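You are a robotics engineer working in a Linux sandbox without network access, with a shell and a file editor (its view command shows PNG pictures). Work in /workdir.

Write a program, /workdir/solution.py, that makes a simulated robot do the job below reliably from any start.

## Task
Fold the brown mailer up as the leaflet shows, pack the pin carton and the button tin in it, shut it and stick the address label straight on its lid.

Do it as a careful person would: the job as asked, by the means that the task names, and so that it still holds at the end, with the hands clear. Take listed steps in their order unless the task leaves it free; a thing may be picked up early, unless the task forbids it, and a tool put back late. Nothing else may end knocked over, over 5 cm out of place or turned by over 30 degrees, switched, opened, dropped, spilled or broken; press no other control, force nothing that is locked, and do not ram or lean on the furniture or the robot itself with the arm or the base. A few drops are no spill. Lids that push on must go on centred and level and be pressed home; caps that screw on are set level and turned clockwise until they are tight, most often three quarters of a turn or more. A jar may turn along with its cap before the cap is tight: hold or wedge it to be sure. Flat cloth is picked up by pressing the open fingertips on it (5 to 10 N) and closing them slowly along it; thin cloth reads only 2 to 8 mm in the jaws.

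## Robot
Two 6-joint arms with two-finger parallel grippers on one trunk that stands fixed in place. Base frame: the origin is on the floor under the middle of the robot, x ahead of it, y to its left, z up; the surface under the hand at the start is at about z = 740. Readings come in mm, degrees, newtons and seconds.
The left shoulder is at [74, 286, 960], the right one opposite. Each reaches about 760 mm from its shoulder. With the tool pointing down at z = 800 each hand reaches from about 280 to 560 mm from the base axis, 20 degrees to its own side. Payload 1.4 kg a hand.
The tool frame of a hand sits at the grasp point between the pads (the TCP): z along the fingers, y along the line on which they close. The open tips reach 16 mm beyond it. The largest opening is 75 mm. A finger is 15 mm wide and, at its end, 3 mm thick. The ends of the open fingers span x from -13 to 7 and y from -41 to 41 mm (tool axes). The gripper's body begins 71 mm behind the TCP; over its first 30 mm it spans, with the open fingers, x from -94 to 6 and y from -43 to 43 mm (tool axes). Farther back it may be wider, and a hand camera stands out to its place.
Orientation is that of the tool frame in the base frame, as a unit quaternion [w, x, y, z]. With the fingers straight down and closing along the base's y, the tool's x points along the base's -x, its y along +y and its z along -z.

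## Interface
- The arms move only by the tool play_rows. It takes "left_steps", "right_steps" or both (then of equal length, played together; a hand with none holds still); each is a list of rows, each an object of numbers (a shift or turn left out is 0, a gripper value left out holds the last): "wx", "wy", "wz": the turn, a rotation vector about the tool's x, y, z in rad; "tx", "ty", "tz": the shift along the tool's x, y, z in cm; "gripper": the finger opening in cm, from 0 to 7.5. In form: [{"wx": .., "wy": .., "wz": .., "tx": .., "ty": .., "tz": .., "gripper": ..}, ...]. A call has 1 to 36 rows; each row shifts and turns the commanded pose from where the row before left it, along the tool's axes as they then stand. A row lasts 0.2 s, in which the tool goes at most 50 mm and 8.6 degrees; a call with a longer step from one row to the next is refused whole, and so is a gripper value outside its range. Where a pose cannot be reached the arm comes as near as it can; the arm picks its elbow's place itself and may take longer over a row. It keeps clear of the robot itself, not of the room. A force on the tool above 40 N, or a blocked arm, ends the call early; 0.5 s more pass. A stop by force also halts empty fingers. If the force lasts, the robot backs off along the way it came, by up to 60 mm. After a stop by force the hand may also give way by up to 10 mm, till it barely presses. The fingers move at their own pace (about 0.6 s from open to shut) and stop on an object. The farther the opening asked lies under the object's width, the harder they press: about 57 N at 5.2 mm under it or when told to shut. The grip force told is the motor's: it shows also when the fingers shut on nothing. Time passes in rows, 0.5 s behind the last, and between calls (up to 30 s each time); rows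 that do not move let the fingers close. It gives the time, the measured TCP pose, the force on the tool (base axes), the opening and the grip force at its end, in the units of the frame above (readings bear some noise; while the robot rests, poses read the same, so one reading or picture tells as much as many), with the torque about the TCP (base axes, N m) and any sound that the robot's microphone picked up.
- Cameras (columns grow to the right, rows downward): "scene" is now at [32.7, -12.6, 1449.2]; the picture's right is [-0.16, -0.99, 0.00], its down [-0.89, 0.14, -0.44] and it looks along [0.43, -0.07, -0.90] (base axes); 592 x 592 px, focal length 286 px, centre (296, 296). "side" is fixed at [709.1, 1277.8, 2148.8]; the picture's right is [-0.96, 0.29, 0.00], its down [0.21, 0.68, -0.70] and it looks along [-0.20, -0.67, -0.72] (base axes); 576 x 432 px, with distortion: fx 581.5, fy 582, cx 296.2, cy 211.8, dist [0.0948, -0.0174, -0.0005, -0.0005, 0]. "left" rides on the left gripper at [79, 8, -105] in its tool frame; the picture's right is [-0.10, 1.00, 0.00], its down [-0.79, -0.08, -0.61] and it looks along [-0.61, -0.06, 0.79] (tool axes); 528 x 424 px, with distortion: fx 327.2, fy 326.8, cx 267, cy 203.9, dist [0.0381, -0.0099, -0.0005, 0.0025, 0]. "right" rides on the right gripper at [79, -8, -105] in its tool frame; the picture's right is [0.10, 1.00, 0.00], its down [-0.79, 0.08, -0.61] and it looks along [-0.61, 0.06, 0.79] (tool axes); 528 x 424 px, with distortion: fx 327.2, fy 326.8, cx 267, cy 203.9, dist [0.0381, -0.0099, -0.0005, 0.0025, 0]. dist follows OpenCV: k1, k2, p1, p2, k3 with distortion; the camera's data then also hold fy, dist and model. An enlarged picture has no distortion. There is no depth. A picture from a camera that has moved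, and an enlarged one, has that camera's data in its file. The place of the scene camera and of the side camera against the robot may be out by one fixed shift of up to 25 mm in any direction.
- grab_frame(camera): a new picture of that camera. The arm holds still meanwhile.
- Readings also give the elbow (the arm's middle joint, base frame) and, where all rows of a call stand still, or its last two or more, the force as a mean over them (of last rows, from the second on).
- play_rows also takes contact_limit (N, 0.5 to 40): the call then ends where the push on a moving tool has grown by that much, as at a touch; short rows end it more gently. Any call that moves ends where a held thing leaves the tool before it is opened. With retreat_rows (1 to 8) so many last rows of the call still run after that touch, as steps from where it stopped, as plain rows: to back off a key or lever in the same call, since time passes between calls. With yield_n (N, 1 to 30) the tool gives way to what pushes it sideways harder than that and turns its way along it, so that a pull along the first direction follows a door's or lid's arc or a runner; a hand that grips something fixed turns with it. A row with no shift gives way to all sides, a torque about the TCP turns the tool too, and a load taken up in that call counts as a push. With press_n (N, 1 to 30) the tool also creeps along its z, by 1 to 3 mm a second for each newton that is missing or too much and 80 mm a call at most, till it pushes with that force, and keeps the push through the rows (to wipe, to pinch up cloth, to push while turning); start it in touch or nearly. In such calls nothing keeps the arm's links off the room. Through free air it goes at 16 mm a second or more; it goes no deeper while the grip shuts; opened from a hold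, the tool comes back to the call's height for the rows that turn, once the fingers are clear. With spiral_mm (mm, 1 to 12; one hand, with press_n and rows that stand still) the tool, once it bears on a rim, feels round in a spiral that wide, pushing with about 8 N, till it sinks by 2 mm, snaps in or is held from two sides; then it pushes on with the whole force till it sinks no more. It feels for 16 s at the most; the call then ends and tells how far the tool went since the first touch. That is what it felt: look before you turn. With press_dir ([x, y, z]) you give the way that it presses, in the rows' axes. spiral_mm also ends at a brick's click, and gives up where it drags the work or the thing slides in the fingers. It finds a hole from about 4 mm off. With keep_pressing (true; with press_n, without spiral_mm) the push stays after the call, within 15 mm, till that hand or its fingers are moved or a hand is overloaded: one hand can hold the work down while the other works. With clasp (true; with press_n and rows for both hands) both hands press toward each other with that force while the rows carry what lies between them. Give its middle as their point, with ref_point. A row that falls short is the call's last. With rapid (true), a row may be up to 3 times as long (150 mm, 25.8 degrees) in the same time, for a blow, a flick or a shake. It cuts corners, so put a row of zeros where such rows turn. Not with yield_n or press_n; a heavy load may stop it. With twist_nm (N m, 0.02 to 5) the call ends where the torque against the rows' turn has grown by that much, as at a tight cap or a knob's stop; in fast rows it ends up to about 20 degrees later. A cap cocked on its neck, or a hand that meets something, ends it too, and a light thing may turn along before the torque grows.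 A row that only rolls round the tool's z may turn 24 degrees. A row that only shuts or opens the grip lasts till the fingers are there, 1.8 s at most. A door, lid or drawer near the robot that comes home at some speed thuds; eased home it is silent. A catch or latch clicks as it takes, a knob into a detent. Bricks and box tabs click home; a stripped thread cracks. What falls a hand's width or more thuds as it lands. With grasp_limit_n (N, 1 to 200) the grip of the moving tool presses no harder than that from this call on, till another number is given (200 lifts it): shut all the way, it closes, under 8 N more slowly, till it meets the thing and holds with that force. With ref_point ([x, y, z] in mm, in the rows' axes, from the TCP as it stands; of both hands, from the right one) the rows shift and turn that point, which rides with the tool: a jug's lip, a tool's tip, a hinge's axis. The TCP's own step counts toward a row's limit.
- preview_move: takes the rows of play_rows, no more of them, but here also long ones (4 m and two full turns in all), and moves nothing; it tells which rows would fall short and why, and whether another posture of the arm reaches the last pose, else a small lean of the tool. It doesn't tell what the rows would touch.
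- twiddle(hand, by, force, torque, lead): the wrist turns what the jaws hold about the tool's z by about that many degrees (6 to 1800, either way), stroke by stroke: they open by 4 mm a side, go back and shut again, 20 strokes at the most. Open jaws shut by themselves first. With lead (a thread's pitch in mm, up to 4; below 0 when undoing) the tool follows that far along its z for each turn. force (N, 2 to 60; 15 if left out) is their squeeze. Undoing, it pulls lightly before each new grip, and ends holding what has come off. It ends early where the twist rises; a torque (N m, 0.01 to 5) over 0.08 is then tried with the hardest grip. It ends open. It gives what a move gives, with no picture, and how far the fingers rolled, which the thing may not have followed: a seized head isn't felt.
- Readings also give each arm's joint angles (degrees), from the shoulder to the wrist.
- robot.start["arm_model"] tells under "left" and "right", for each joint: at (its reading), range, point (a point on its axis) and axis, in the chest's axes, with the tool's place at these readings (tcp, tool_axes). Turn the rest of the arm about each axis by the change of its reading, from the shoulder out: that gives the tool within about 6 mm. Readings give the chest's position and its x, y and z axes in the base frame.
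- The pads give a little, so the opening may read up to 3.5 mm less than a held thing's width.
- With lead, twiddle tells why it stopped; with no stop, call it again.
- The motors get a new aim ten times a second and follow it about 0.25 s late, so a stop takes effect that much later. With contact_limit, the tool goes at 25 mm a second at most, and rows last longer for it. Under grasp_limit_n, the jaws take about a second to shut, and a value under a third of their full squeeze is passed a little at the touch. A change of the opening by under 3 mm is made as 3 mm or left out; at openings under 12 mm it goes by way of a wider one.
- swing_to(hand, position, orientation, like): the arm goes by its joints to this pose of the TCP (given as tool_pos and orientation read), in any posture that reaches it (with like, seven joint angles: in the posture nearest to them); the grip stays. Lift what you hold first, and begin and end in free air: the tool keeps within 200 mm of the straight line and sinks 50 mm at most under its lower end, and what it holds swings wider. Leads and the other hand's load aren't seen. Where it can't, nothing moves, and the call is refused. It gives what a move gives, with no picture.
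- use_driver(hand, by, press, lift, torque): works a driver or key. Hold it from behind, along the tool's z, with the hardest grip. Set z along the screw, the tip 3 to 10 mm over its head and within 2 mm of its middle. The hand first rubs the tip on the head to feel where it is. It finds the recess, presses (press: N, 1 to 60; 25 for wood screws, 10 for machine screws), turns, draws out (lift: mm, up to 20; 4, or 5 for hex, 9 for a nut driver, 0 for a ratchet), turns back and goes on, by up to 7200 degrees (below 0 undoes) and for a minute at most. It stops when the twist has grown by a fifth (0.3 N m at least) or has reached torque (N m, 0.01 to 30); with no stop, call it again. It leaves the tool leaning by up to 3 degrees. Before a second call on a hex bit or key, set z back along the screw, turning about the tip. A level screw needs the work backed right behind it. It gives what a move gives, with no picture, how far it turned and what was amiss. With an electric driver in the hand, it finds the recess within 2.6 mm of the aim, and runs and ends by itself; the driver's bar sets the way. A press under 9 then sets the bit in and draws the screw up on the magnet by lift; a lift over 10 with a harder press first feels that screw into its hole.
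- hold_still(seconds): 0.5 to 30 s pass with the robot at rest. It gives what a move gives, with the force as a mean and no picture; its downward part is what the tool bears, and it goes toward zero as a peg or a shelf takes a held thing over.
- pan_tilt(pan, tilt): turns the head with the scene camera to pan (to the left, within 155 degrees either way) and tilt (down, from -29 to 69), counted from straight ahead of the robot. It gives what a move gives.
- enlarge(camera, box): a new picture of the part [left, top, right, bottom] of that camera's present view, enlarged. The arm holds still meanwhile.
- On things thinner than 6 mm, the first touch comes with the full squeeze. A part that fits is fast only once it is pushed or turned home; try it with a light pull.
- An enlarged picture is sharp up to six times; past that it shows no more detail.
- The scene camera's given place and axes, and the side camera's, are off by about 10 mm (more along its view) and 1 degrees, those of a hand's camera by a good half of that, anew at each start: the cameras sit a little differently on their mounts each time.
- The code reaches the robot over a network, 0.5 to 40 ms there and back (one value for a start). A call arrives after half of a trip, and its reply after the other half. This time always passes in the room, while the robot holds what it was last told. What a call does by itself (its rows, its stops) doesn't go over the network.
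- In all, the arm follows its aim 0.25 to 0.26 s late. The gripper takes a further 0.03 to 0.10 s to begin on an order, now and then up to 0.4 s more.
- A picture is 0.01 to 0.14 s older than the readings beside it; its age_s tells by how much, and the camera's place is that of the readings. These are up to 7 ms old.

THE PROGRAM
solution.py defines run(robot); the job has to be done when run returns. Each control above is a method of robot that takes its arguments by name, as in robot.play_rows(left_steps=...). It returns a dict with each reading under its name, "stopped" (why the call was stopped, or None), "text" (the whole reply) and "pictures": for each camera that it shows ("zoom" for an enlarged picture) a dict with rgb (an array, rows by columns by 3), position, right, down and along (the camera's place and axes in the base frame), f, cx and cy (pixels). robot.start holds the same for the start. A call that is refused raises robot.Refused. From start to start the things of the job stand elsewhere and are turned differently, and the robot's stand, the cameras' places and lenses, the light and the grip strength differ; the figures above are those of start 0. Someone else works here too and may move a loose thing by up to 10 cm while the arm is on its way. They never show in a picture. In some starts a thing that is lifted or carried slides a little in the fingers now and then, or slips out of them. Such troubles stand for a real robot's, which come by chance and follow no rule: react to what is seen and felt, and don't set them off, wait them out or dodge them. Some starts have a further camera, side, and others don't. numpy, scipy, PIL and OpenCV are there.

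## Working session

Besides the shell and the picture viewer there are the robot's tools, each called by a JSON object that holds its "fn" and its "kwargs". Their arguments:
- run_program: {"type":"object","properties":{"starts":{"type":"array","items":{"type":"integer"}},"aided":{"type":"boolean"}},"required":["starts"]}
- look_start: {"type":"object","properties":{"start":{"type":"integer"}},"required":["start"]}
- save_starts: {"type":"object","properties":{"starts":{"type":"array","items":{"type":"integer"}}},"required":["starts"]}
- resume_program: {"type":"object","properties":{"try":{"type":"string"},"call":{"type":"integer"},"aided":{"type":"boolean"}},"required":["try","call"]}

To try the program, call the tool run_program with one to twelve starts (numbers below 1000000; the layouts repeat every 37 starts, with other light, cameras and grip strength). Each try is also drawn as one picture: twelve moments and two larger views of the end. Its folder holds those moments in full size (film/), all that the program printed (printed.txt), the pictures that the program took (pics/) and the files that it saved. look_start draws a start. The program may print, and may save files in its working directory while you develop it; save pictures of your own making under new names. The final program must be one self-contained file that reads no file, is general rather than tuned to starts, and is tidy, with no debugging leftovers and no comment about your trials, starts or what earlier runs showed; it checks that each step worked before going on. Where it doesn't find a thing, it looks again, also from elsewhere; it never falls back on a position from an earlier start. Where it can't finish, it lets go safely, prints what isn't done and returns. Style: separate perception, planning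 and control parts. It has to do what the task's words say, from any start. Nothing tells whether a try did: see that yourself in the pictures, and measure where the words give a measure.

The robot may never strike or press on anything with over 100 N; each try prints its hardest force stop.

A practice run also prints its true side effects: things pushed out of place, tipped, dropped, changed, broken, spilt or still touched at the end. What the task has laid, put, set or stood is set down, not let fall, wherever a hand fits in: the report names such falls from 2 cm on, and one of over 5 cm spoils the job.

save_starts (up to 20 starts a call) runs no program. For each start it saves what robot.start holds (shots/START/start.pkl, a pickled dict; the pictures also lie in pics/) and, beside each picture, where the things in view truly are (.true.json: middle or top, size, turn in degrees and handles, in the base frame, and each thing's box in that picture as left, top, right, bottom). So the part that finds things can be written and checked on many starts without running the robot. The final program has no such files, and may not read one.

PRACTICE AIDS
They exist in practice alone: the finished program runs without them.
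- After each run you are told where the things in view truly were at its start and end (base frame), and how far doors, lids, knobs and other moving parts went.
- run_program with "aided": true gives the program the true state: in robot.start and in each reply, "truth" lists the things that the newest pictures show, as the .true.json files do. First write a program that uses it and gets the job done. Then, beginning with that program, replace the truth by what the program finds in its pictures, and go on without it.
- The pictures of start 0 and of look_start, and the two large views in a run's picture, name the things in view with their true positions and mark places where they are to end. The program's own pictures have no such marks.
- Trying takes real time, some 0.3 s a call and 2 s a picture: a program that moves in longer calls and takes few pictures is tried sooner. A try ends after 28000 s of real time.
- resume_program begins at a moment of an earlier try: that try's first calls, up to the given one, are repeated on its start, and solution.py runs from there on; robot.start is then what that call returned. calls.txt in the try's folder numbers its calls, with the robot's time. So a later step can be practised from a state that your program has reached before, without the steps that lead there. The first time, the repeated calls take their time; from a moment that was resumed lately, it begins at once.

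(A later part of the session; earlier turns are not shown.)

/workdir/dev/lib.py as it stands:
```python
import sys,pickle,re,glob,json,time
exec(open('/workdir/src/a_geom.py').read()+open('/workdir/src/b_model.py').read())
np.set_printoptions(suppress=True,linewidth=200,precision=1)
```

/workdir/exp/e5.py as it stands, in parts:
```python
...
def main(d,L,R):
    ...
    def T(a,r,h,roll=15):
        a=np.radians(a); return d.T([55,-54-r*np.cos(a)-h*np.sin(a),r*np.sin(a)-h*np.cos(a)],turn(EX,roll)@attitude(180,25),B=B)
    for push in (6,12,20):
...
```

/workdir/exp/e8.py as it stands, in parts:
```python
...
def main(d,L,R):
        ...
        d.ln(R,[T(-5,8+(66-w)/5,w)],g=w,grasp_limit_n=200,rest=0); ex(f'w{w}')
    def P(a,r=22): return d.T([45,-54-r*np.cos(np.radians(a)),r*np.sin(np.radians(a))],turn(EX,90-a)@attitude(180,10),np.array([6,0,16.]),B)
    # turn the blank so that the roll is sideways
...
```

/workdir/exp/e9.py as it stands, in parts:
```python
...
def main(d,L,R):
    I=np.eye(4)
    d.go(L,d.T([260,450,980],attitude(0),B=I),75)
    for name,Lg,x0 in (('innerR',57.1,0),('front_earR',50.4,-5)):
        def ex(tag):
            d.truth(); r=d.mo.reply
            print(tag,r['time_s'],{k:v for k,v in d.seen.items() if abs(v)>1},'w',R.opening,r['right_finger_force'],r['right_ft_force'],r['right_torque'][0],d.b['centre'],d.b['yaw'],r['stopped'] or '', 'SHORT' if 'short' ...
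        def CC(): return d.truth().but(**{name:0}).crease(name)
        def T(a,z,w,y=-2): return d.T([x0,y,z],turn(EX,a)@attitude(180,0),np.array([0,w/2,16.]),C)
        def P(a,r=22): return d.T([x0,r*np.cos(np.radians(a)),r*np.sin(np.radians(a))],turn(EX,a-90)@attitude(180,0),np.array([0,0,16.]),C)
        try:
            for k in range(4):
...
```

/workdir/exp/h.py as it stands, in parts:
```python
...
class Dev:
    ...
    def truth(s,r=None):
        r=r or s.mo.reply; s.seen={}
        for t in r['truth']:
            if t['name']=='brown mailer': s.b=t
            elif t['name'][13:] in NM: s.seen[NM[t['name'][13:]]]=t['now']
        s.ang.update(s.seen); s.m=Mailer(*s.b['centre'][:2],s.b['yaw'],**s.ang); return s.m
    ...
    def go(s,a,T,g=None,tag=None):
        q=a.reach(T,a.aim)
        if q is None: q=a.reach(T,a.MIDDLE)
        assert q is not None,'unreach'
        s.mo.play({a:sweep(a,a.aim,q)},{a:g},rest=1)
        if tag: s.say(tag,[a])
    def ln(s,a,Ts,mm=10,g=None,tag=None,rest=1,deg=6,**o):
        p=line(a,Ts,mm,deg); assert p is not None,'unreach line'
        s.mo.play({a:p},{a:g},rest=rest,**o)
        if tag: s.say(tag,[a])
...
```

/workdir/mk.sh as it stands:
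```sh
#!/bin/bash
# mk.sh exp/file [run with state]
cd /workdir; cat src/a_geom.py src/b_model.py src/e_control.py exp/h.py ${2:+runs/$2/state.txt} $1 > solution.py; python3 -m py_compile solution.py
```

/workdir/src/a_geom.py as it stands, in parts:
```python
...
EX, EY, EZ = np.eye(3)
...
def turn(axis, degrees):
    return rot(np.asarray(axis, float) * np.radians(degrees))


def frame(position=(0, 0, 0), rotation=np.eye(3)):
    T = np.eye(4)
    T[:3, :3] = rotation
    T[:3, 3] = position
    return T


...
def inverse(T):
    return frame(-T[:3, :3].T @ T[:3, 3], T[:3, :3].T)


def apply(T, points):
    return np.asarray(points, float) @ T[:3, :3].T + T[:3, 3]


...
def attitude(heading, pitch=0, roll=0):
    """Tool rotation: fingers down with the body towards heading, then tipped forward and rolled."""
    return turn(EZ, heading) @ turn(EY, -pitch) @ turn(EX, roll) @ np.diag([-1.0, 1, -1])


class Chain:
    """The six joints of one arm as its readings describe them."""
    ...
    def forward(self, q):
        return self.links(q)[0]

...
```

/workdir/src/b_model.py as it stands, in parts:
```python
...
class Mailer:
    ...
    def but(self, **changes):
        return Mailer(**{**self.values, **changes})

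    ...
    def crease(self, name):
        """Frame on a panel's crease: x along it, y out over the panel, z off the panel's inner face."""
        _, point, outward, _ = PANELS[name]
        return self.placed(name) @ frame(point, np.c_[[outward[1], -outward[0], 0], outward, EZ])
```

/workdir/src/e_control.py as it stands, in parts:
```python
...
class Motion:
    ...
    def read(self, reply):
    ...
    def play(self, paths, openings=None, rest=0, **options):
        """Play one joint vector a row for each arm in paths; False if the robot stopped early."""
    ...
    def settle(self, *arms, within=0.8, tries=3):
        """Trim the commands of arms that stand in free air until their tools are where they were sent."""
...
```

```bash
cd /workdir; cat > /tmp/k.py <<'E'
exec(open('/workdir/dev/lib.py').read())
LOW=np.radians([-148,-88,2,-88,2,-118]);HIGH=np.radians([173,118,175,88,178,118])
def ik(T,side=-1):
    m=np.array([1,-side,1.]); x,z=T[...,:3,0]*m,T[...,:3,2]*m
    W=T[...,:3,3]*m-166.3*z-44*x-[60,-300,960]
    q1=np.arctan2(W[...,1],W[...,0]);c,s=np.cos(q1),np.sin(q1)
    zr,zt=z[...,0]*c+z[...,1]*s,z[...,1]*c-z[...,0]*s
    p=np.arctan2(-z[...,2],zr); q5=np.arccos(np.clip(zt,-1,1))
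    x0=-np.stack([np.sin(p)*c,np.sin(p)*s,np.cos(p)],-1)
    q6=np.arctan2((np.cross(z,x0)*x).sum(-1),(x0*x).sum(-1))
    r=np.hypot(W[...,0],W[...,1])-20-74*np.cos(p);h=W[...,2]+74*np.sin(p)
    a,b=264,np.hypot(245,60);cs=(r*r+h*h-a*a-b*b)/(2*a*b);e=np.arccos(np.clip(cs,-1,1))
    q2=np.arctan2(r,h)-np.arctan2(b*np.sin(e),a+b*np.cos(e));q3=e+np.arctan2(60,245)
    q=np.stack([q1,q2,q3,p-q2-q3+np.pi/2,q5,q6],-1)
    return q,np.minimum(np.degrees(np.minimum(q-LOW,HIGH-q).min(-1)),np.degrees(e)-15)
if __name__=='__main__':
    st=pickle.load(open('shots/28/start.pkl','rb'))
    for h,s in (('left',1),('right',-1)):
        q=np.radians([30,40,70,20,60,50]);print(np.degrees(ik(Chain(st,h).forward(q),s)[0]))
    # roll range for a crease of direction hd (relative to the radial direction), any pitch in -25..40 / pitch 0
    rolls=np.arange(-65,66,5)
    for d in (250,300,350,400,450,500,550,600):
        o=f'{d} '
        for hd in (0,30,60,90,120):
            ok=np.array([[ik(frame(np.array([60+d,-300,743])-Ro@[0,0,16],Ro))[1]>2 for r in rolls for Ro in [turn(EZ,hd)@turn(EX,r)@attitude(0,pt)]] for pt in (0,-25,-12,12,25,40)])
            f=lambda k:f'{rolls[k].min():3}..{rolls[k].max():3}' if k.any() else '    -   '
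            o+=f'| {f(ok[0])} ({f(ok.any(0))}) '
        print(o)
E
python3 /tmp/k.py
```

```text
[30. 40. 70. 20. 60. 50.]
[30. 40. 70. 20. 60. 50.]
250 | -65.. 65 (-65.. 65) | -65.. 60 (-65.. 65) | -65.. 50 (-65.. 60) | -30.. 50 (-65.. 50) | -15.. 55 (-25.. 60) 
300 | -65.. 65 (-65.. 65) | -65.. 50 (-65.. 65) | -65.. 40 (-65.. 55) | -45.. 40 (-60.. 40) | -15.. 45 (-45.. 55) 
350 | -65.. 65 (-65.. 65) | -65.. 45 (-65.. 65) | -65.. 35 (-65.. 45) | -55.. 30 (-65.. 30) | -10.. 35 (-50.. 45) 
400 | -60.. 60 (-65.. 65) | -65.. 30 (-65.. 65) | -65.. 25 (-65.. 40) | -60.. 25 (-65.. 25) | -60.. 30 (-60.. 40) 
450 | -45.. 45 (-65.. 65) | -65.. 15 (-65.. 65) | -65.. 15 (-65.. 30) | -65.. 15 (-65.. 15) | -65.. 20 (-65.. 30) 
500 |     -    (-65.. 65) | -65.. -5 (-65.. 55) | -65..  0 (-65.. 20) | -65..  5 (-65..  5) | -65.. 10 (-65.. 20) 
550 |     -    (-65.. 65) | -65..-40 (-65.. 35) | -65..-15 (-65..  5) | -65..-10 (-65.. -5) | -65..-45 (-65.. 10) 
600 |     -    (-65.. 65) |     -    (-65.. 15) | -65..-30 (-65.. -5) | -65..-20 (-65..-20) | -65..-40 (-65.. -5) 
```

```bash
cd /workdir; python3 - <<'E'
s=open('exp/e9.py').read()
s=s.replace("attitude(180,0)","attitude(180,25)").replace("np.array([0,w/2,16.])","np.array([6,w/2,16.])").replace("np.array([0,0,16.])","np.array([6,0,16.])").replace("('front_earR',50.4,-5)","('back_earR',50.4,5)")
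open('exp/e9.py','w').write(s)
E
./mk.sh exp/e9.py
```

```text
(no output)
```

{"fn": "run_program", "kwargs": {"starts": [28], "aided": true}}

```text
start 28: the program ran to its end; ended at 163 s after 104 calls; force stops 1, the hardest at 44 N; side effects: none; picture: runs/021_start28/film.png
truly, at the start (base frame, mm): brown mailer middle [403.0, -1.0, 741.0], turned -98.0 degrees; pin carton middle [676.0, 223.0, 748.0], turned -140.0 degrees; brown mailer inside top [406.0, -2.0, 743.0], turned -98.0 degrees; button tin middle [388.0, 336.0, 748.0], turned 18.0 degrees; address label middle [608.0, -337.0, 815.0], turned -78.0 degrees; brown mailer right front ear middle [307.0, -103.0, 741.0], turned to -0.0 degrees (shut 90.0, open 0.0); brown mailer left front ear middle [337.0, 122.0, 741.0], turned to -0.0 degrees (shut 90.0, open 0.0); brown mailer right outer wall middle [386.0, -123.0, 741.0], turned to -0.0 degrees (shut 90.0, open 0.0); brown mailer left wall top middle [423.0, 152.0, 741.0], turned to 0.0 degrees (shut 90.0, open 0.0); brown mailer left inner wall middle [427.0, 184.0, 741.0], turned to 0.0 degrees (shut 90.0, open 0.0); brown mailer left outer wall middle [419.0, 120.0, 741.0], turned to -0.0 degrees (shut 90.0, open 0.0); brown mailer right wall top middle [382.0, -155.0, 741.0], turned to 0.0 degrees (shut 90.0, open 0.0); brown mailer front wall middle [321.0, 10.0, 741.0], turned to -0.0 degrees (shut 90.0, open 0.0); brown mailer right inner wall middle [378.0, -186.0, 741.0], turned to 0.0 degrees (shut 90.0, open 0.0); brown mailer right back ear middle [468.0, -125.0, 741.0], turned to 0.0 degrees (shut 90.0, open 0.0); brown mailer left back ear middle [498.0, 101.0, 741.0], turned to 0.0 degrees (shut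 90.0, open 0.0)
truly, at the end (base frame, mm): brown mailer middle [366.0, -61.0, 742.0], turned -100.0 degrees; pin carton middle [676.0, 223.0, 748.0], turned -140.0 degrees; brown mailer inside top [370.0, -62.0, 743.0], turned -100.0 degrees; button tin middle [388.0, 336.0, 748.0], turned 18.0 degrees; address label middle [608.0, -337.0, 815.0], turned -78.0 degrees; brown mailer right back ear middle [429.0, -172.0, 764.0], turned to 68.8 degrees (shut 90.0, open 0.0); brown mailer right outer wall middle [345.0, -182.0, 742.0], turned to 0.0 degrees (shut 90.0, open 0.0); brown mailer right wall top middle [339.0, -214.0, 742.0], turned to 0.7 degrees (shut 90.0, open 0.0); brown mailer right lid wing middle [511.0, -191.0, 742.0], turned to 0.2 degrees (shut 90.0, open 0.0); brown mailer back wall middle [448.0, -75.0, 741.0], turned to 0.1 degrees (shut 90.0, open 0.0); brown mailer right inner wall middle [334.0, -245.0, 742.0], turned to 0.2 degrees (shut 90.0, open 0.0); brown mailer lid middle [528.0, -89.0, 742.0], turned to 0.2 degrees (shut 90.0, open 0.0); brown mailer right front ear middle [266.0, -159.0, 742.0], turned to -0.0 degrees (shut 90.0, open 0.0); brown mailer front wall middle [284.0, -47.0, 742.0], turned to -0.0 degrees (shut 90.0, open 0.0); brown mailer tuck flap middle [604.0, -102.0, 742.0], turned to -0.0 degrees (shut 90.0, open 0.0); brown mailer left back ear middle [465.0, 37.0, 742.0], turned to 0.8 degrees (shut 90.0, open 0.0)
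truly, parts that move: brown mailer right front ear turns from 90 (shut) to 0 (open) degrees: -0 at the start, -0 to -0 on the way, -0 at the end; brown mailer left front ear turns from 90 (shut) to 0 (open) degrees: -0 at the start, -0 to -0 on the way, 0 at the end; brown mailer right outer wall turns from 90 (shut) to 0 (open) degrees: -0 at the start, -0.1 to 0.2 on the way, 0 at the end; brown mailer left wall top turns from 90 (shut) to 0 (open) degrees: 0 at the start, 0 to 0 on the way, 0 at the end; brown mailer left inner wall turns from 90 (shut) to 0 (open) degrees: 0 at the start, 0 to 0 on the way, 0 at the end; brown mailer left outer wall turns from 90 (shut) to 0 (open) degrees: -0 at the start, -0 to -0 on the way, 0 at the end; brown mailer right wall top turns from 90 (shut) to 0 (open) degrees: 0 at the start, 0 to 0.9 on the way, 0.7 at the end; brown mailer front wall turns from 90 (shut) to 0 (open) degrees: -0 at the start, -0 to -0 on the way, -0 at the end
 6.2] 0.17 [387.0, -44.0, 742.0] -102.0  
 rel 75.4 {'back_earR': 22.7} w 72.6 0.1 [5.9, 2.8, -0.6] -0.06 [384.0, -47.0, 742.0] -104.0  
grip 81.7 {'back_earR': 22.7} w 50.2 11.6 [-10.8, -3.9, 24.8] 0.36 [384.0, -48.0, 742.0] -104.0  
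 12 83.4 {'back_earR': 40.0} w 43.6 14.2 [-5.3, -0.4, 16.5] 0.22 [384.0, -48.0, 742.0] -104.0  
 50 85.3 {'back_earR': 79.5} w 41.2 3.7 [-2.4, -1.3, 6.9] 0.1 [382.0, -51.0, 742.0] -101.0  
 rel 87.8 {'back_earR': 37.1} w 68.3 0.0 [4.0, 2.6, -1.9] -0.05 [379.0, -53.0, 742.0] -102.0  
grip 95.2 {'back_earR': 47.9} w 36.6 0.3 [-6.4, -2.5, 11.9] 0.1 [380.0, -55.0, 742.0] -102.0  
 12 96.5 {'back_earR': 65.7} w 33.7 0.1 [-3.5, -1.5, 7.9] 0.18 [380.0, -55.0, 742.0] -102.0  
 50 98.4 {'back_earR': 99.9} w 33.7 0.1 [-3.0, -2.5, 4.8] 0.08 [380.0, -56.0, 742.0] -102.0  
 rel 100.9 {'back_earR': 48.9} w 62.4 0.1 [4.2, 1.9, -1.5] -0.03 [377.0, -58.0, 742.0] -102.0  
to90 109.6 {'back_earR': 88.8} w 2.3 28.9 [-4.1, -1.9, 1.1] 0.08 [376.0, -55.0, 742.0] -102.0  
   -15 110.9 {'back_earR': 75.3} w 2.3 28.5 [1.1, 0.0, 3.3] -0.06 [375.0, -59.0, 742.0] -102.0  
   -30 112.2 {'back_earR': 60.4} w 2.3 28.6 [-0.4, 0.1, 1.2] -0.06 [374.0, -58.0, 742.0] -102.0  
   rel 113.5 {'back_earR': 48.9} w 40.3 0.0 [0.7, -0.5, -2.5] -0.01 [374.0, -58.0, 742.0] -102.0  
to105 122.7 {'back_earR': 103.6} w 2.3 28.9 [-3.3, -2.0, 1.4] 0.09 [374.0, -53.0, 742.0] -101.0  
   -15 124.0 {'back_earR': 90.2} w 2.3 28.0 [2.4, 2.0, 0.0] -0.03 [372.0, -59.0, 742.0] -102.0  
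   -30 125.4 {'back_earR': 75.3} w 2.3 28.0 [1.4, 0.8, -0.5] -0.05 [372.0, -57.0, 742.0] -101.0  
   rel 126.7 {'back_earR': 53.0} w 40.3 0.0 [3.3, 1.9, -2.4] -0.05 [372.0, -57.0, 742.0] -101.0  
to120 136.0 {'back_earR': 118.7} w 2.3 28.2 [-4.4, -3.2, 0.3] 0.11 [368.0, -53.0, 742.0] -100.0  
   -15 137.3 {'back_earR': 106.1} w 2.3 28.7 [3.9, 3.0, -1.1] -0.07 [366.0, -61.0, 741.0] -101.0  
   -30 138.6 {'back_earR': 90.3} w 2.3 29.0 [1.4, 1.6, 0.0] -0.05 [367.0, -58.0, 742.0] -101.0  
   rel 139.9 {'back_earR': 61.8} w 40.3 0.6 [3.3, 2.1, -2.0] -0.02 [368.0, -56.0, 742.0] -101.0  
to135 150.4 {'back_earR': 134.2} w 2.3 27.9 [-4.5, -4.9, 2.1] 0.08 [369.0, -57.0, 742.0] -101.0  
   -15 152.2 {'back_earR': 121.2} w 2.3 27.1 [4.5, 3.9, -0.7] -0.07 [365.0, -62.0, 742.0] -100.0  
   -30 153.6 {'back_earR': 107.1} w 2.3 26.8 [2.9, 2.8, 1.3] -0.1 [362.0, -64.0, 742.0] -100.0  
   rel 154.9 {'back_earR': 83.3} w 40.6 0.2 [3.8, 3.2, -1.1] -0.02 [363.0, -62.0, 742.0] -100.0  
unreach line
real 189.27288675308228
```

```bash
cd /workdir; head -20 runs/021_start28/printed.txt | cut -c1-130; cat runs/021_start28/calls.txt | tail -12 | tr '\n' ';'
```

```text
grip 11.5 {} w 63.4 8.3 [-7.2, -2.4, 30.5] 0.14 [403.0, -2.0, 742.0] -98.0  
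 12 12.7 {} w 51.2 0.0 [-6.7, -0.3, 18.9] 0.43 [403.0, -2.0, 742.0] -98.0  
 50 14.7 {} w 51.2 0.0 [-1.3, -0.6, 4.7] 0.12 [402.0, -4.0, 742.0] -97.0  
 rel 17.2 {} w 74.9 0.1 [2.4, 1.1, -1.9] -0.03 [399.0, -8.0, 742.0] -97.0  
grip 24.9 {} w 62.4 7.4 [-10.2, -2.9, 30.5] -0.16 [399.0, -10.0, 742.0] -97.0  
 12 26.0 {} w 51.5 0.0 [-0.6, -0.3, 9.9] 0.14 [399.0, -11.0, 742.0] -97.0  
 50 27.9 {} w 50.5 0.0 [0.1, -2.0, 4.7] 0.04 [397.0, -12.0, 742.0] -98.0  
 rel 30.5 {} w 74.6 0.1 [2.4, 1.9, -1.4] -0.05 [390.0, -17.0, 742.0] -100.0  
grip 38.1 {} w 65.0 8.0 [-10.8, -3.5, 31.5] -0.1 [389.0, -19.0, 742.0] -100.0  
 12 39.4 {} w 53.1 0.0 [-6.5, -0.7, 19.5] 0.49 [389.0, -19.0, 742.0] -100.0  
 50 41.3 {} w 49.8 0.1 [-0.1, -2.1, 4.8] 0.02 [388.0, -22.0, 742.0] -100.0  
 rel 43.9 {} w 74.9 0.1 [2.7, 2.9, -0.7] -0.02 [382.0, -26.0, 742.0] -101.0  
grip 52.3 {} w 63.4 3.7 [-4.9, -1.1, 20.4] 0.2 [382.0, -27.0, 742.0] -101.0 stopped in row 1 (right hand): the force on the tool p
 12 53.9 {} w 64.4 0.0 [-8.6, -1.3, 30.8] 0.9 [382.0, -27.0, 742.0] -101.0  
 50 55.9 {} w 64.4 0.1 [-1.3, 3.5, 13.0] 0.33 [383.0, -34.0, 741.0] -101.0  
 rel 58.4 {} w 74.9 0.0 [1.5, 1.0, -2.0] -0.08 [386.0, -42.0, 742.0] -104.0  
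unreach line
grip 69.1 {} w 54.5 12.2 [-9.3, -3.2, 21.9] 0.22 [386.0, -44.0, 742.0] -104.0  
 12 70.8 {'back_earR': 15.6} w 48.2 7.8 [-5.8, -1.8, 14.6] 0.32 [389.0, -42.0, 742.0] -104.0  
 50 72.8 {'back_earR': 54.0} w 43.6 4.4 [-3.0, -3.2, 6.2] 0.17 [387.0, -44.0, 742.0] -102.0  
93 143.6 s play_rows;94 146.2 s play_rows;95 150.4 s play_rows;96 152.2 s play_rows;97 153.6 s play_rows;98 154.9 s play_rows;99 156.6 s play_rows;100 158.5 s play_rows;101 160.6 s play_rows;102 162.7 s play_rows;103 162.7 s enlarge;104 162.8 s enlarge;
```

View /workdir/runs/021_start28/m.png

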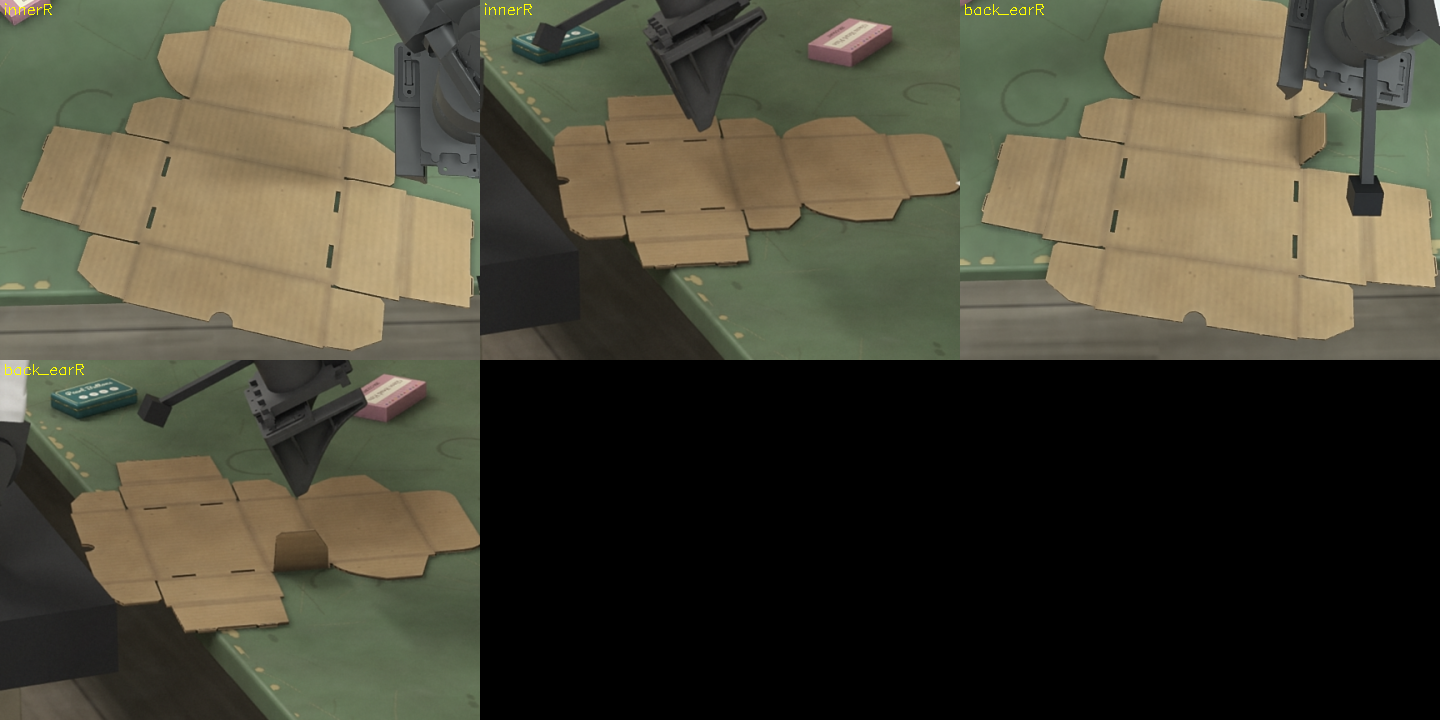

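```bash
cd /workdir; cat > exp/e10.py <<'E'
START=28
def main(d,L,R):
    RL=attitude(30,25)
    d.go(L,d.T([-120,0,80],RL),60); d.ln(L,[d.T([-120,0,12],RL)]); d.mo.settle(L); d.ln(L,[d.T([-120,0,-5],RL)],4,tag='hold')
    name='back_earR'
    def ex(tag):
        d.truth(); r=d.mo.reply
        print(tag,r['time_s'],{k:v for k,v in d.seen.items() if abs(v)>1},'tip',apply(inverse(C)@R.pose,[6,0,16]).round(1),r['right_ft_force'],d.b['centre'],d.b['yaw'],r['stopped'] or '', 'SHORT' if 'short' in r['text'] else '')
    C=d.truth().but(**{name:0}).crease(name)
    def P(y,z): return d.T([5,y,z],attitude(180,10),np.array([6,0,16.]),C)
    d.go(R,P(40,70),0)
    for z,n in ((16,0),(10,0),(3,0),(3,40),(-3,0),(-3,100)):
        C=d.truth().but(**{name:0}).crease(name)
        d.ln(R,[P(35,70),P(35,28)],20,rest=0,grasp_limit_n=200);d.ln(R,[P(0,34),P(-25,26),P(-36,z)],7,rest=n); ex(f'z{z} {n}')
        d.ln(R,[P(-25,26),P(0,34),P(35,34)],8,rest=2); ex('  rel')
    for n in (25,75): d.mo.play({R:[]},rest=n); ex('   wait')
E
./mk.sh exp/e10.py 021_start28
```

```text
(no output)
```

{"fn": "resume_program", "kwargs": {"try": "021_start28", "call": 102, "aided": true}}

```text
start 28: the program ran to its end; ended at 275 s after 32 calls; force stops 1, the hardest at 44 N; side effects: pc box left side is still touched; picture: runs/022_start28/film.png
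truly, at the start (base frame, mm): brown mailer middle [403.0, -1.0, 741.0], turned -98.0 degrees; pin carton middle [676.0, 223.0, 748.0], turned -140.0 degrees; brown mailer inside top [406.0, -2.0, 743.0], turned -98.0 degrees; button tin middle [388.0, 336.0, 748.0], turned 18.0 degrees; address label middle [608.0, -337.0, 815.0], turned -78.0 degrees; brown mailer right front ear middle [307.0, -103.0, 741.0], turned to -0.0 degrees (shut 90.0, open 0.0); brown mailer left front ear middle [337.0, 122.0, 741.0], turned to -0.0 degrees (shut 90.0, open 0.0); brown mailer right outer wall middle [386.0, -123.0, 741.0], turned to -0.0 degrees (shut 90.0, open 0.0); brown mailer left wall top middle [423.0, 152.0, 741.0], turned to 0.0 degrees (shut 90.0, open 0.0); brown mailer left inner wall middle [427.0, 184.0, 741.0], turned to 0.0 degrees (shut 90.0, open 0.0); brown mailer left outer wall middle [419.0, 120.0, 741.0], turned to -0.0 degrees (shut 90.0, open 0.0); brown mailer right wall top middle [382.0, -155.0, 741.0], turned to 0.0 degrees (shut 90.0, open 0.0); brown mailer front wall middle [321.0, 10.0, 741.0], turned to -0.0 degrees (shut 90.0, open 0.0); brown mailer right inner wall middle [378.0, -186.0, 741.0], turned to 0.0 degrees (shut 90.0, open 0.0); brown mailer right back ear middle [468.0, -125.0, 741.0], turned to 0.0 degrees (shut 90.0, open 0.0); brown mailer left back ear middle [498.0, 101.0, 741.0], turned to 0.0 degrees (shut 90.0, open 0.0)
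truly, at the end (base frame, mm): brown mailer middle [366.0, -61.0, 742.0], turned -100.0 degrees; pin carton middle [676.0, 223.0, 748.0], turned -140.0 degrees; brown mailer inside top [370.0, -62.0, 743.0], turned -100.0 degrees; button tin middle [388.0, 336.0, 748.0], turned 18.0 degrees; address label middle [608.0, -337.0, 815.0], turned -78.0 degrees; brown mailer left outer wall middle [387.0, 59.0, 741.0], turned to -0.0 degrees (shut 90.0, open 0.0); brown mailer left wall top middle [392.0, 91.0, 741.0], turned to 0.2 degrees (shut 90.0, open 0.0); brown mailer right back ear middle [432.0, -158.0, 765.0], turned to 103.7 degrees (shut 90.0, open 0.0); brown mailer left inner wall middle [398.0, 123.0, 742.0], turned to 0.0 degrees (shut 90.0, open 0.0); brown mailer left front ear middle [305.0, 64.0, 742.0], turned to 1.0 degrees (shut 90.0, open 0.0); brown mailer left back ear middle [466.0, 37.0, 742.0], turned to 0.7 degrees (shut 90.0, open 0.0); brown mailer right outer wall middle [346.0, -182.0, 742.0], turned to -0.0 degrees (shut 90.0, open 0.0); brown mailer right wall top middle [340.0, -214.0, 742.0], turned to 0.7 degrees (shut 90.0, open 0.0); brown mailer right lid wing middle [512.0, -191.0, 742.0], turned to 0.2 degrees (shut 90.0, open 0.0); brown mailer right inner wall middle [335.0, -245.0, 742.0], turned to 0.2 degrees (shut 90.0, open 0.0); brown mailer back wall middle [448.0, -75.0, 741.0], turned to -0.0 degrees (shut 90.0, open 0.0)
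truly, parts that move: brown mailer right front ear turns from 90 (shut) to 0 (open) degrees: -0 at the start, -0 to -0 on the way, -0 at the end; brown mailer left front ear turns from 90 (shut) to 0 (open) degrees: -0 at the start, -0 to 1 on the way, 1 at the end; brown mailer right outer wall turns from 90 (shut) to 0 (open) degrees: -0 at the start, -0.1 to 0.2 on the way, -0 at the end; brown mailer left wall top turns from 90 (shut) to 0 (open) degrees: 0 at the start, 0 to 0.2 on the way, 0.2 at the end; brown mailer left inner wall turns from 90 (shut) to 0 (open) degrees: 0 at the start, 0 to 0.1 on the way, 0 at the end; brown mailer left outer wall turns from 90 (shut) to 0 (open) degrees: -0 at the start, -0 to 0.5 on the way, -0 at the end; brown mailer right wall top turns from 90 (shut) to 0 (open) degrees: 0 at the start, 0 to 0.9 on the way, 0.7 at the end; brown mailer front wall turns from 90 (shut) to 0 (open) degrees: -0 at the start, -0 to -0 on the way, -0 at the end
hold t=172 B=[366, -61, 741],-100,0 back_earL=1 back_earR=69 front_earL=1 topR=1 |l tip=[-120.8   -2.5   -0.3] e=[-0.8 -2.5  4.7] F=[-4. -6. 18.] w=60.1 
z16 0 177.6 {'back_earR': 152.3} tip [  6.2 -32.6  19.6] [-4.6, -3.2, 1.7] [366.0, -61.0, 741.0] -100.0  
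  rel 180.7 {'back_earR': 77.1} tip [ 6.  35.  35.9] [5.1, 1.9, -1.7] [366.0, -61.0, 742.0] -100.0  
z10 0 185.4 {'back_earR': 160.4} tip [  6.1 -31.7  13.3] [-2.7, -2.2, 2.2] [366.0, -61.0, 741.0] -100.0  
  rel 188.7 {'back_earR': 82.9} tip [ 5.3 34.2 35. ] [4.9, 2.1, -2.3] [366.0, -61.0, 742.0] -100.0  
z3 0 193.6 {'back_earR': 171.3} tip [  6.  -33.7   7. ] [-5.6, -3.3, 2.0] [366.0, -61.0, 741.0] -100.0  
  rel 197.1 {'back_earR': 89.3} tip [ 5.7 34.4 35.1] [5.1, 2.1, -1.3] [366.0, -61.0, 742.0] -100.0  
z3 40 210.4 {'back_earR': 172.0} tip [  5.5 -34.8   6.7] [-5.4, -4.5, 3.3] [366.0, -61.0, 741.0] -100.0  
  rel 214.0 {'back_earR': 103.1} tip [ 7.1 34.4 35.2] [3.4, 2.0, -1.1] [366.0, -61.0, 742.0] -100.0  
z-3 0 219.0 {'back_earR': 172.0} tip [  6.5 -35.    5.2] [-5.0, -3.6, 13.2] [366.0, -61.0, 741.0] -100.0  
  rel 222.6 {'back_earR': 103.2} tip [ 6.4 34.4 34.4] [5.1, 2.3, -2.0] [366.0, -61.0, 742.0] -100.0  
z-3 100 249.2 {'back_earR': 172.0} tip [  6.4 -33.1   4.7] [-1.7, -3.4, 14.2] [366.0, -61.0, 741.0] -100.0  
  rel 252.7 {'back_earR': 103.7} tip [ 6.8 32.9 35.3] [3.2, 1.5, -1.6] [366.0, -61.0, 742.0] -100.0  
   wait 258.2 {'back_earR': 103.7} tip [ 6.8 32.9 35.3] [2.2, 0.7, -1.5] [366.0, -61.0, 742.0] -100.0  
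   wait 274.8 {'back_earR': 103.7} tip [ 6.8 32.9 35.4] [2.3, 0.6, -2.2] [366.0, -61.0, 742.0] -100.0  
real 144.43232941627502
```

```bash
cd /workdir; grep -n "100.9 s" runs/021_start28/calls.txt; cat > exp/e10.py <<'E'
START=28
def main(d,L,R):
    I=np.eye(4)
    d.go(L,d.T([260,450,980],attitude(0),B=I),75)
    for name,Lg,x0 in (('back_earR',50.4,5),):
        def ex(tag):
            d.truth(); r=d.mo.reply
            print(tag,r['time_s'],{k:v for k,v in d.seen.items() if abs(v)>1},r['stopped'] or '', 'SHORT' if 'short' in r['text'] else '')
        def CC(): return d.truth().but(**{name:0}).crease(name)
        def T(a,z,w,y=-2): return d.T([x0,y,z],turn(EX,a)@attitude(180,25),np.array([6,w/2,16.]),C)
        def P(a,r=22): return d.T([x0,r*np.cos(np.radians(a)),r*np.sin(np.radians(a))],turn(EX,a-90)@attitude(180,35),np.array([6,0,16.]),C)
        for k in range(4):
            C=CC(); th=d.m[name]
            if th>33: break
            w=Lg*np.cos(np.radians(th))+2
            d.go(R,T(-2.7,60,w+8,-5),w+8); d.ln(R,[T(-2.7,10,w+8,-5)]); d.mo.settle(R)
            d.ln(R,[T(-2.7,-3,w+8,-5)],4,rest=0)
            d.ln(R,[T(-2.7,-3,w)],g=w-8,rest=0); ex('grip')
            d.ln(R,[T(12,-4,w),T(30,-5,w),T(55,-6,w)],rest=30); ex(' 55')
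            d.ln(R,[T(50,-2,w+10),T(30,8,w+20),T(10,50,w+20)],g=min(75,w+20),rest=1); ex(' rel')
        for top,n in ((100,0),(100,5),(100,10),(100,20),(100,50),(130,15),(130,50),(40,0),(40,40),(130,0)):
            C=CC(); th=d.m[name]
            d.ln(R,[P(th)],g=25); d.mo.play({R:[]},{R:0},rest=1)
            d.ln(R,[P(x) for x in np.linspace(th,top,5)],rest=n); ex(f'to{top} {n}')
            d.ln(R,[P(x) for x in np.linspace(top,max(th,top*.6),4)],rest=0); d.mo.play({R:[]},{R:35},rest=2); ex('   rel')
E
./mk.sh exp/e10.py
```

```text
70:70 100.9 s play_rows
```

{"fn": "run_program", "kwargs": {"starts": [28], "aided": true}}

```text
start 28: the program ran to its end; ended at 11 s after 8 calls; force stops 0; side effects: pc box right back ear is still touched; picture: runs/023_start28/film.png
truly, at the start (base frame, mm): brown mailer middle [403.0, -1.0, 741.0], turned -98.0 degrees; pin carton middle [676.0, 223.0, 748.0], turned -140.0 degrees; brown mailer inside top [406.0, -2.0, 743.0], turned -98.0 degrees; button tin middle [388.0, 336.0, 748.0], turned 18.0 degrees; address label middle [608.0, -337.0, 815.0], turned -78.0 degrees; brown mailer right front ear middle [307.0, -103.0, 741.0], turned to -0.0 degrees (shut 90.0, open 0.0); brown mailer left front ear middle [337.0, 122.0, 741.0], turned to -0.0 degrees (shut 90.0, open 0.0); brown mailer right outer wall middle [386.0, -123.0, 741.0], turned to -0.0 degrees (shut 90.0, open 0.0); brown mailer left wall top middle [423.0, 152.0, 741.0], turned to 0.0 degrees (shut 90.0, open 0.0); brown mailer left inner wall middle [427.0, 184.0, 741.0], turned to 0.0 degrees (shut 90.0, open 0.0); brown mailer left outer wall middle [419.0, 120.0, 741.0], turned to -0.0 degrees (shut 90.0, open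 0.0); brown mailer right wall top middle [382.0, -155.0, 741.0], turned to 0.0 degrees (shut 90.0, open 0.0); brown mailer front wall middle [321.0, 10.0, 741.0], turned to -0.0 degrees (shut 90.0, open 0.0); brown mailer right inner wall middle [378.0, -186.0, 741.0], turned to 0.0 degrees (shut 90.0, open 0.0); brown mailer right back ear middle [468.0, -125.0, 741.0], turned to 0.0 degrees (shut 90.0, open 0.0); brown mailer left back ear middle [498.0, 101.0, 741.0], turned to 0.0 degrees (shut 90.0, open 0.0)
truly, at the end (base frame, mm): brown mailer middle [403.0, -1.0, 742.0], turned -97.0 degrees; pin carton middle [676.0, 223.0, 748.0], turned -140.0 degrees; brown mailer inside top [407.0, -2.0, 743.0], turned -97.0 degrees; button tin middle [388.0, 336.0, 748.0], turned 18.0 degrees; address label middle [608.0, -337.0, 815.0], turned -78.0 degrees; brown mailer right back ear middle [470.0, -124.0, 742.0], turned to 0.5 degrees (shut 90.0, open 0.0); brown mailer right outer wall middle [388.0, -123.0, 742.0], turned to 0.0 degrees (shut 90.0, open 0.0); brown mailer right wall top middle [384.0, -155.0, 742.0], turned to -0.0 degrees (shut 90.0, open 0.0); brown mailer right lid wing middle [554.0, -123.0, 742.0], turned to 0.0 degrees (shut 90.0, open 0.0); brown mailer right inner wall middle [381.0, -187.0, 742.0], turned to -0.0 degrees (shut 90.0, open 0.0); brown mailer back wall middle [485.0, -11.0, 741.0], turned to 0.0 degrees (shut 90.0, open 0.0); brown mailer lid middle [566.0, -21.0, 742.0], turned to 0.1 degrees (shut 90.0, open 0.0); brown mailer right front ear middle [308.0, -104.0, 742.0], turned to 0.1 degrees (shut 90.0, open 0.0); brown mailer front wall middle [321.0, 9.0, 742.0], turned to -0.0 degrees (shut 90.0, open 0.0);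 brown mailer tuck flap middle [643.0, -30.0, 742.0], turned to -0.0 degrees (shut 90.0, open 0.0); brown mailer left back ear middle [497.0, 102.0, 742.0], turned to 0.0 degrees (shut 90.0, open 0.0)
truly, parts that move: brown mailer right front ear turns from 90 (shut) to 0 (open) degrees: -0 at the start, -0 to 0.1 on the way, 0.1 at the end; brown mailer left front ear turns from 90 (shut) to 0 (open) degrees: -0 at the start, -0 to -0 on the way, -0 at the end; brown mailer right outer wall turns from 90 (shut) to 0 (open) degrees: -0 at the start, -0 to -0 on the way, 0 at the end; brown mailer left wall top turns from 90 (shut) to 0 (open) degrees: 0 at the start, 0 to 0 on the way, 0 at the end; brown mailer left inner wall turns from 90 (shut) to 0 (open) degrees: 0 at the start, 0 to 0 on the way, 0 at the end; brown mailer left outer wall turns from 90 (shut) to 0 (open) degrees: -0 at the start, -0 to -0 on the way, -0 at the end; brown mailer right wall top turns from 90 (shut) to 0 (open) degrees: 0 at the start, 0 to 0 on the way, -0 at the end; brown mailer front wall turns from 90 (shut) to 0 (open) degrees: -0 at the start, -0 to -0 on the way, -0 at the end
grip 11.5 {}  
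Traceback (most recent call last):
  File "solution.py", line 435, in run
    try: main(d,d.L,d.R)
         ~~~~^^^^^^^^^^^
  File "solution.py", line 457, in main
    d.ln(R,[T(12,-4,w),T(30,-5,w),T(55,-6,w)],rest=30); ex(' 55')
    ~~~~^^^^^^^^^^^^^^^^^^^^^^^^^^^^^^^^^^^^^^^^^^^^^^
  File "solution.py", line 412, in ln
    p=line(a,Ts,mm,deg); assert p is not None,'unreach line'
                                ^^^^^^^^^^^^^
AssertionError: unreach line

real 8.850097179412842
```

```bash
cd /workdir; sed -i 's/    d.go(L,d.T(\[260,450,980\].*/    pass/; s/attitude(180,35)/attitude(180,28)/' exp/e10.py; ./mk.sh exp/e10.py
```

```text
(no output)
```

{"fn": "resume_program", "kwargs": {"try": "021_start28", "call": 70, "aided": true}}

```text
start 28: the program ran to its end; ended at 159 s after 21 calls; force stops 2, the hardest at 44 N; side effects: pc box right back ear is still touched; picture: runs/024_start28/film.png
truly, at the start (base frame, mm): brown mailer middle [403.0, -1.0, 741.0], turned -98.0 degrees; pin carton middle [676.0, 223.0, 748.0], turned -140.0 degrees; brown mailer inside top [406.0, -2.0, 743.0], turned -98.0 degrees; button tin middle [388.0, 336.0, 748.0], turned 18.0 degrees; address label middle [608.0, -337.0, 815.0], turned -78.0 degrees; brown mailer right front ear middle [307.0, -103.0, 741.0], turned to -0.0 degrees (shut 90.0, open 0.0); brown mailer left front ear middle [337.0, 122.0, 741.0], turned to -0.0 degrees (shut 90.0, open 0.0); brown mailer right outer wall middle [386.0, -123.0, 741.0], turned to -0.0 degrees (shut 90.0, open 0.0); brown mailer left wall top middle [423.0, 152.0, 741.0], turned to 0.0 degrees (shut 90.0, open 0.0); brown mailer left inner wall middle [427.0, 184.0, 741.0], turned to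 0.0 degrees (shut 90.0, open 0.0); brown mailer left outer wall middle [419.0, 120.0, 741.0], turned to -0.0 degrees (shut 90.0, open 0.0); brown mailer right wall top middle [382.0, -155.0, 741.0], turned to 0.0 degrees (shut 90.0, open 0.0); brown mailer front wall middle [321.0, 10.0, 741.0], turned to -0.0 degrees (shut 90.0, open 0.0); brown mailer right inner wall middle [378.0, -186.0, 741.0], turned to 0.0 degrees (shut 90.0, open 0.0); brown mailer right back ear middle [468.0, -125.0, 741.0], turned to 0.0 degrees (shut 90.0, open 0.0); brown mailer left back ear middle [498.0, 101.0, 741.0], turned to 0.0 degrees (shut 90.0, open 0.0)
truly, at the end (base frame, mm): brown mailer middle [391.0, -44.0, 742.0], turned -91.0 degrees; pin carton middle [676.0, 223.0, 748.0], turned -140.0 degrees; brown mailer inside top [395.0, -44.0, 743.0], turned -91.0 degrees; button tin middle [388.0, 336.0, 748.0], turned 18.0 degrees; address label middle [608.0, -337.0, 815.0], turned -78.0 degrees; brown mailer right back ear middle [471.0, -158.0, 743.0], turned to 2.5 degrees (shut 90.0, open 0.0); brown mailer right outer wall middle [389.0, -166.0, 742.0], turned to 0.0 degrees (shut 90.0, open 0.0); brown mailer right wall top middle [389.0, -199.0, 742.0], turned to -0.1 degrees (shut 90.0, open 0.0); brown mailer right inner wall middle [389.0, -230.0, 742.0], turned to 0.1 degrees (shut 90.0, open 0.0); brown mailer right lid wing middle [555.0, -149.0, 742.0], turned to 0.2 degrees (shut 90.0, open 0.0); brown mailer back wall middle [474.0, -45.0, 742.0], turned to -0.0 degrees (shut 90.0, open 0.0); brown mailer right front ear middle [308.0, -156.0, 742.0], turned to 0.0 degrees (shut 90.0, open 0.0); brown mailer lid middle [556.0, -46.0, 742.0], turned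 to 0.0 degrees (shut 90.0, open 0.0); brown mailer front wall middle [308.0, -43.0, 741.0], turned to -0.0 degrees (shut 90.0, open 0.0); brown mailer tuck flap middle [633.0, -47.0, 742.0], turned to -0.0 degrees (shut 90.0, open 0.0); brown mailer left back ear middle [474.0, 69.0, 742.0], turned to 0.1 degrees (shut 90.0, open 0.0)
truly, parts that move: brown mailer right front ear turns from 90 (shut) to 0 (open) degrees: -0 at the start, -0 to -0 on the way, 0 at the end; brown mailer left front ear turns from 90 (shut) to 0 (open) degrees: -0 at the start, -0 to -0 on the way, 0 at the end; brown mailer right outer wall turns from 90 (shut) to 0 (open) degrees: -0 at the start, -0.1 to 0.2 on the way, 0 at the end; brown mailer left wall top turns from 90 (shut) to 0 (open) degrees: 0 at the start, 0 to 0 on the way, 0 at the end; brown mailer left inner wall turns from 90 (shut) to 0 (open) degrees: 0 at the start, 0 to 0 on the way, 0 at the end; brown mailer left outer wall turns from 90 (shut) to 0 (open) degrees: -0 at the start, -0 to -0 on the way, 0 at the end; brown mailer right wall top turns from 90 (shut) to 0 (open) degrees: 0 at the start, -0.2 to 0.9 on the way, -0.1 at the end; brown mailer front wall turns from 90 (shut) to 0 (open) degrees: -0 at the start, -0 to -0 on the way, -0 at the end
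to100 0 111.5 {'back_earR': 24.3}  
   rel 115.3 {'back_earR': 16.9}  
to100 5 124.5 {'back_earR': 18.5}  
   rel 128.3 {'back_earR': 12.4}  
to100 10 138.5 {'back_earR': 17.4}  
   rel 142.3 {'back_earR': 11.4}  
to100 20 154.9 {'back_earR': 16.6}  
   rel 158.6 {'back_earR': 2.5}  
Traceback (most recent call last):
  File "solution.py", line 435, in run
    try: main(d,d.L,d.R)
         ~~~~^^^^^^^^^^^
  File "solution.py", line 461, in main
    d.ln(R,[P(th)],g=25); d.mo.play({R:[]},{R:0},rest=1)
    ~~~~^^^^^^^^^^^^^^^^
  File "solution.py", line 412, in ln
    p=line(a,Ts,mm,deg); assert p is not None,'unreach line'
                                ^^^^^^^^^^^^^
AssertionError: unreach line

real 50.84912586212158
```

```bash
cd /workdir; sed -i 's/^        for top,n in ((100,0)/        C=CC(); d.ln(R,[P(d.m[name],75)],g=30)\n&/; s/(40,0),(40,40),(130,0)/(55,30),(40,0),(40,30),(130,0)/' exp/e10.py; ./mk.sh exp/e10.py
```

```text
(no output)
```

{"fn": "resume_program", "kwargs": {"try": "021_start28", "call": 70, "aided": true}}

```text
start 28: the program ran to its end; ended at 257 s after 59 calls; force stops 0; side effects: none; picture: runs/025_start28/film.png
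truly, at the start (base frame, mm): brown mailer middle [403.0, -1.0, 741.0], turned -98.0 degrees; pin carton middle [676.0, 223.0, 748.0], turned -140.0 degrees; brown mailer inside top [406.0, -2.0, 743.0], turned -98.0 degrees; button tin middle [388.0, 336.0, 748.0], turned 18.0 degrees; address label middle [608.0, -337.0, 815.0], turned -78.0 degrees; brown mailer right front ear middle [307.0, -103.0, 741.0], turned to -0.0 degrees (shut 90.0, open 0.0); brown mailer left front ear middle [337.0, 122.0, 741.0], turned to -0.0 degrees (shut 90.0, open 0.0); brown mailer right outer wall middle [386.0, -123.0, 741.0], turned to -0.0 degrees (shut 90.0, open 0.0); brown mailer left wall top middle [423.0, 152.0, 741.0], turned to 0.0 degrees (shut 90.0, open 0.0); brown mailer left inner wall middle [427.0, 184.0, 741.0], turned to 0.0 degrees (shut 90.0, open 0.0); brown mailer left outer wall middle [419.0, 120.0, 741.0], turned to -0.0 degrees (shut 90.0, open 0.0); brown mailer right wall top middle [382.0, -155.0, 741.0], turned to 0.0 degrees (shut 90.0, open 0.0); brown mailer front wall middle [321.0, 10.0, 741.0], turned to -0.0 degrees (shut 90.0, open 0.0); brown mailer right inner wall middle [378.0, -186.0, 741.0], turned to 0.0 degrees (shut 90.0, open 0.0); brown mailer right back ear middle [468.0, -125.0, 741.0], turned to 0.0 degrees (shut 90.0, open 0.0); brown mailer left back ear middle [498.0, 101.0, 741.0], turned to 0.0 degrees (shut 90.0, open 0.0)
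truly, at the end (base frame, mm): brown mailer middle [356.0, -44.0, 742.0], turned -89.0 degrees; pin carton middle [676.0, 223.0, 748.0], turned -140.0 degrees; brown mailer inside top [360.0, -44.0, 743.0], turned -89.0 degrees; button tin middle [388.0, 336.0, 748.0], turned 18.0 degrees; address label middle [608.0, -337.0, 815.0], turned -78.0 degrees; brown mailer right back ear middle [439.0, -139.0, 764.0], turned to 74.4 degrees (shut 90.0, open 0.0); brown mailer right outer wall middle [358.0, -166.0, 742.0], turned to -0.1 degrees (shut 90.0, open 0.0); brown mailer right lid wing middle [523.0, -144.0, 742.0], turned to 0.2 degrees (shut 90.0, open 0.0); brown mailer back wall middle [439.0, -42.0, 742.0], turned to -0.0 degrees (shut 90.0, open 0.0); brown mailer right wall top middle [359.0, -199.0, 742.0], turned to 0.6 degrees (shut 90.0, open 0.0); brown mailer right inner wall middle [359.0, -230.0, 742.0], turned to 0.2 degrees (shut 90.0, open 0.0); brown mailer lid middle [520.0, -41.0, 742.0], turned to 0.4 degrees (shut 90.0, open 0.0); brown mailer right front ear middle [276.0, -159.0, 742.0], turned to -0.0 degrees (shut 90.0, open 0.0); brown mailer front wall middle [273.0, -45.0, 742.0], turned to -0.0 degrees (shut 90.0, open 0.0); brown mailer tuck flap middle [598.0, -40.0, 742.0], turned to -0.0 degrees (shut 90.0, open 0.0); brown mailer left back ear middle [436.0, 71.0, 742.0], turned to 0.4 degrees (shut 90.0, open 0.0)
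truly, parts that move: brown mailer right front ear turns from 90 (shut) to 0 (open) degrees: -0 at the start, -0 to -0 on the way, -0 at the end; brown mailer left front ear turns from 90 (shut) to 0 (open) degrees: -0 at the start, -0 to -0 on the way, -0 at the end; brown mailer right outer wall turns from 90 (shut) to 0 (open) degrees: -0 at the start, -0.1 to 0.2 on the way, -0.1 at the end; brown mailer left wall top turns from 90 (shut) to 0 (open) degrees: 0 at the start, 0 to 0 on the way, 0 at the end; brown mailer left inner wall turns from 90 (shut) to 0 (open) degrees: 0 at the start, 0 to 0 on the way, 0 at the end; brown mailer left outer wall turns from 90 (shut) to 0 (open) degrees: -0 at the start, -0 to -0 on the way, -0 at the end; brown mailer right wall top turns from 90 (shut) to 0 (open) degrees: 0 at the start, 0 to 0.8 on the way, 0.6 at the end; brown mailer front wall turns from 90 (shut) to 0 (open) degrees: -0 at the start, -0 to -0 on the way, -0 at the end
to100 0 113.3 {'back_earR': 97.4}  
   rel 116.9 {'back_earR': 51.1}  
to100 5 124.7 {'back_earR': 98.4}  
   rel 128.3 {'back_earR': 53.7}  
to100 10 136.3 {'back_earR': 98.3, 'back': 1.4}  
   rel 139.9 {'back_earR': 55.5}  
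to100 20 149.6 {'back_earR': 98.3}  
   rel 153.3 {'back_earR': 56.4}  
to100 50 169.4 {'back_earR': 98.1, 'back': 1.3}  
   rel 173.1 {'back_earR': 56.5}  
to130 15 183.6 {'back_earR': 128.7}  
   rel 187.2 {'back_earR': 72.3}  
to130 50 204.3 {'back_earR': 128.3}  
   rel 207.9 {'back_earR': 75.9}  
to55 30 219.0 {'back_earR': 54.6}  
   rel 222.0 {'back_earR': 74.9}  
to40 0 227.8 {'back_earR': 39.9}  
   rel 230.8 {'back_earR': 73.1}  
to40 30 243.3 {'back_earR': 39.2}  
   rel 246.3 {'back_earR': 71.4}  
to130 0 253.1 {'back_earR': 128.7}  
   rel 256.7 {'back_earR': 74.4}  
real 229.02539014816284
```

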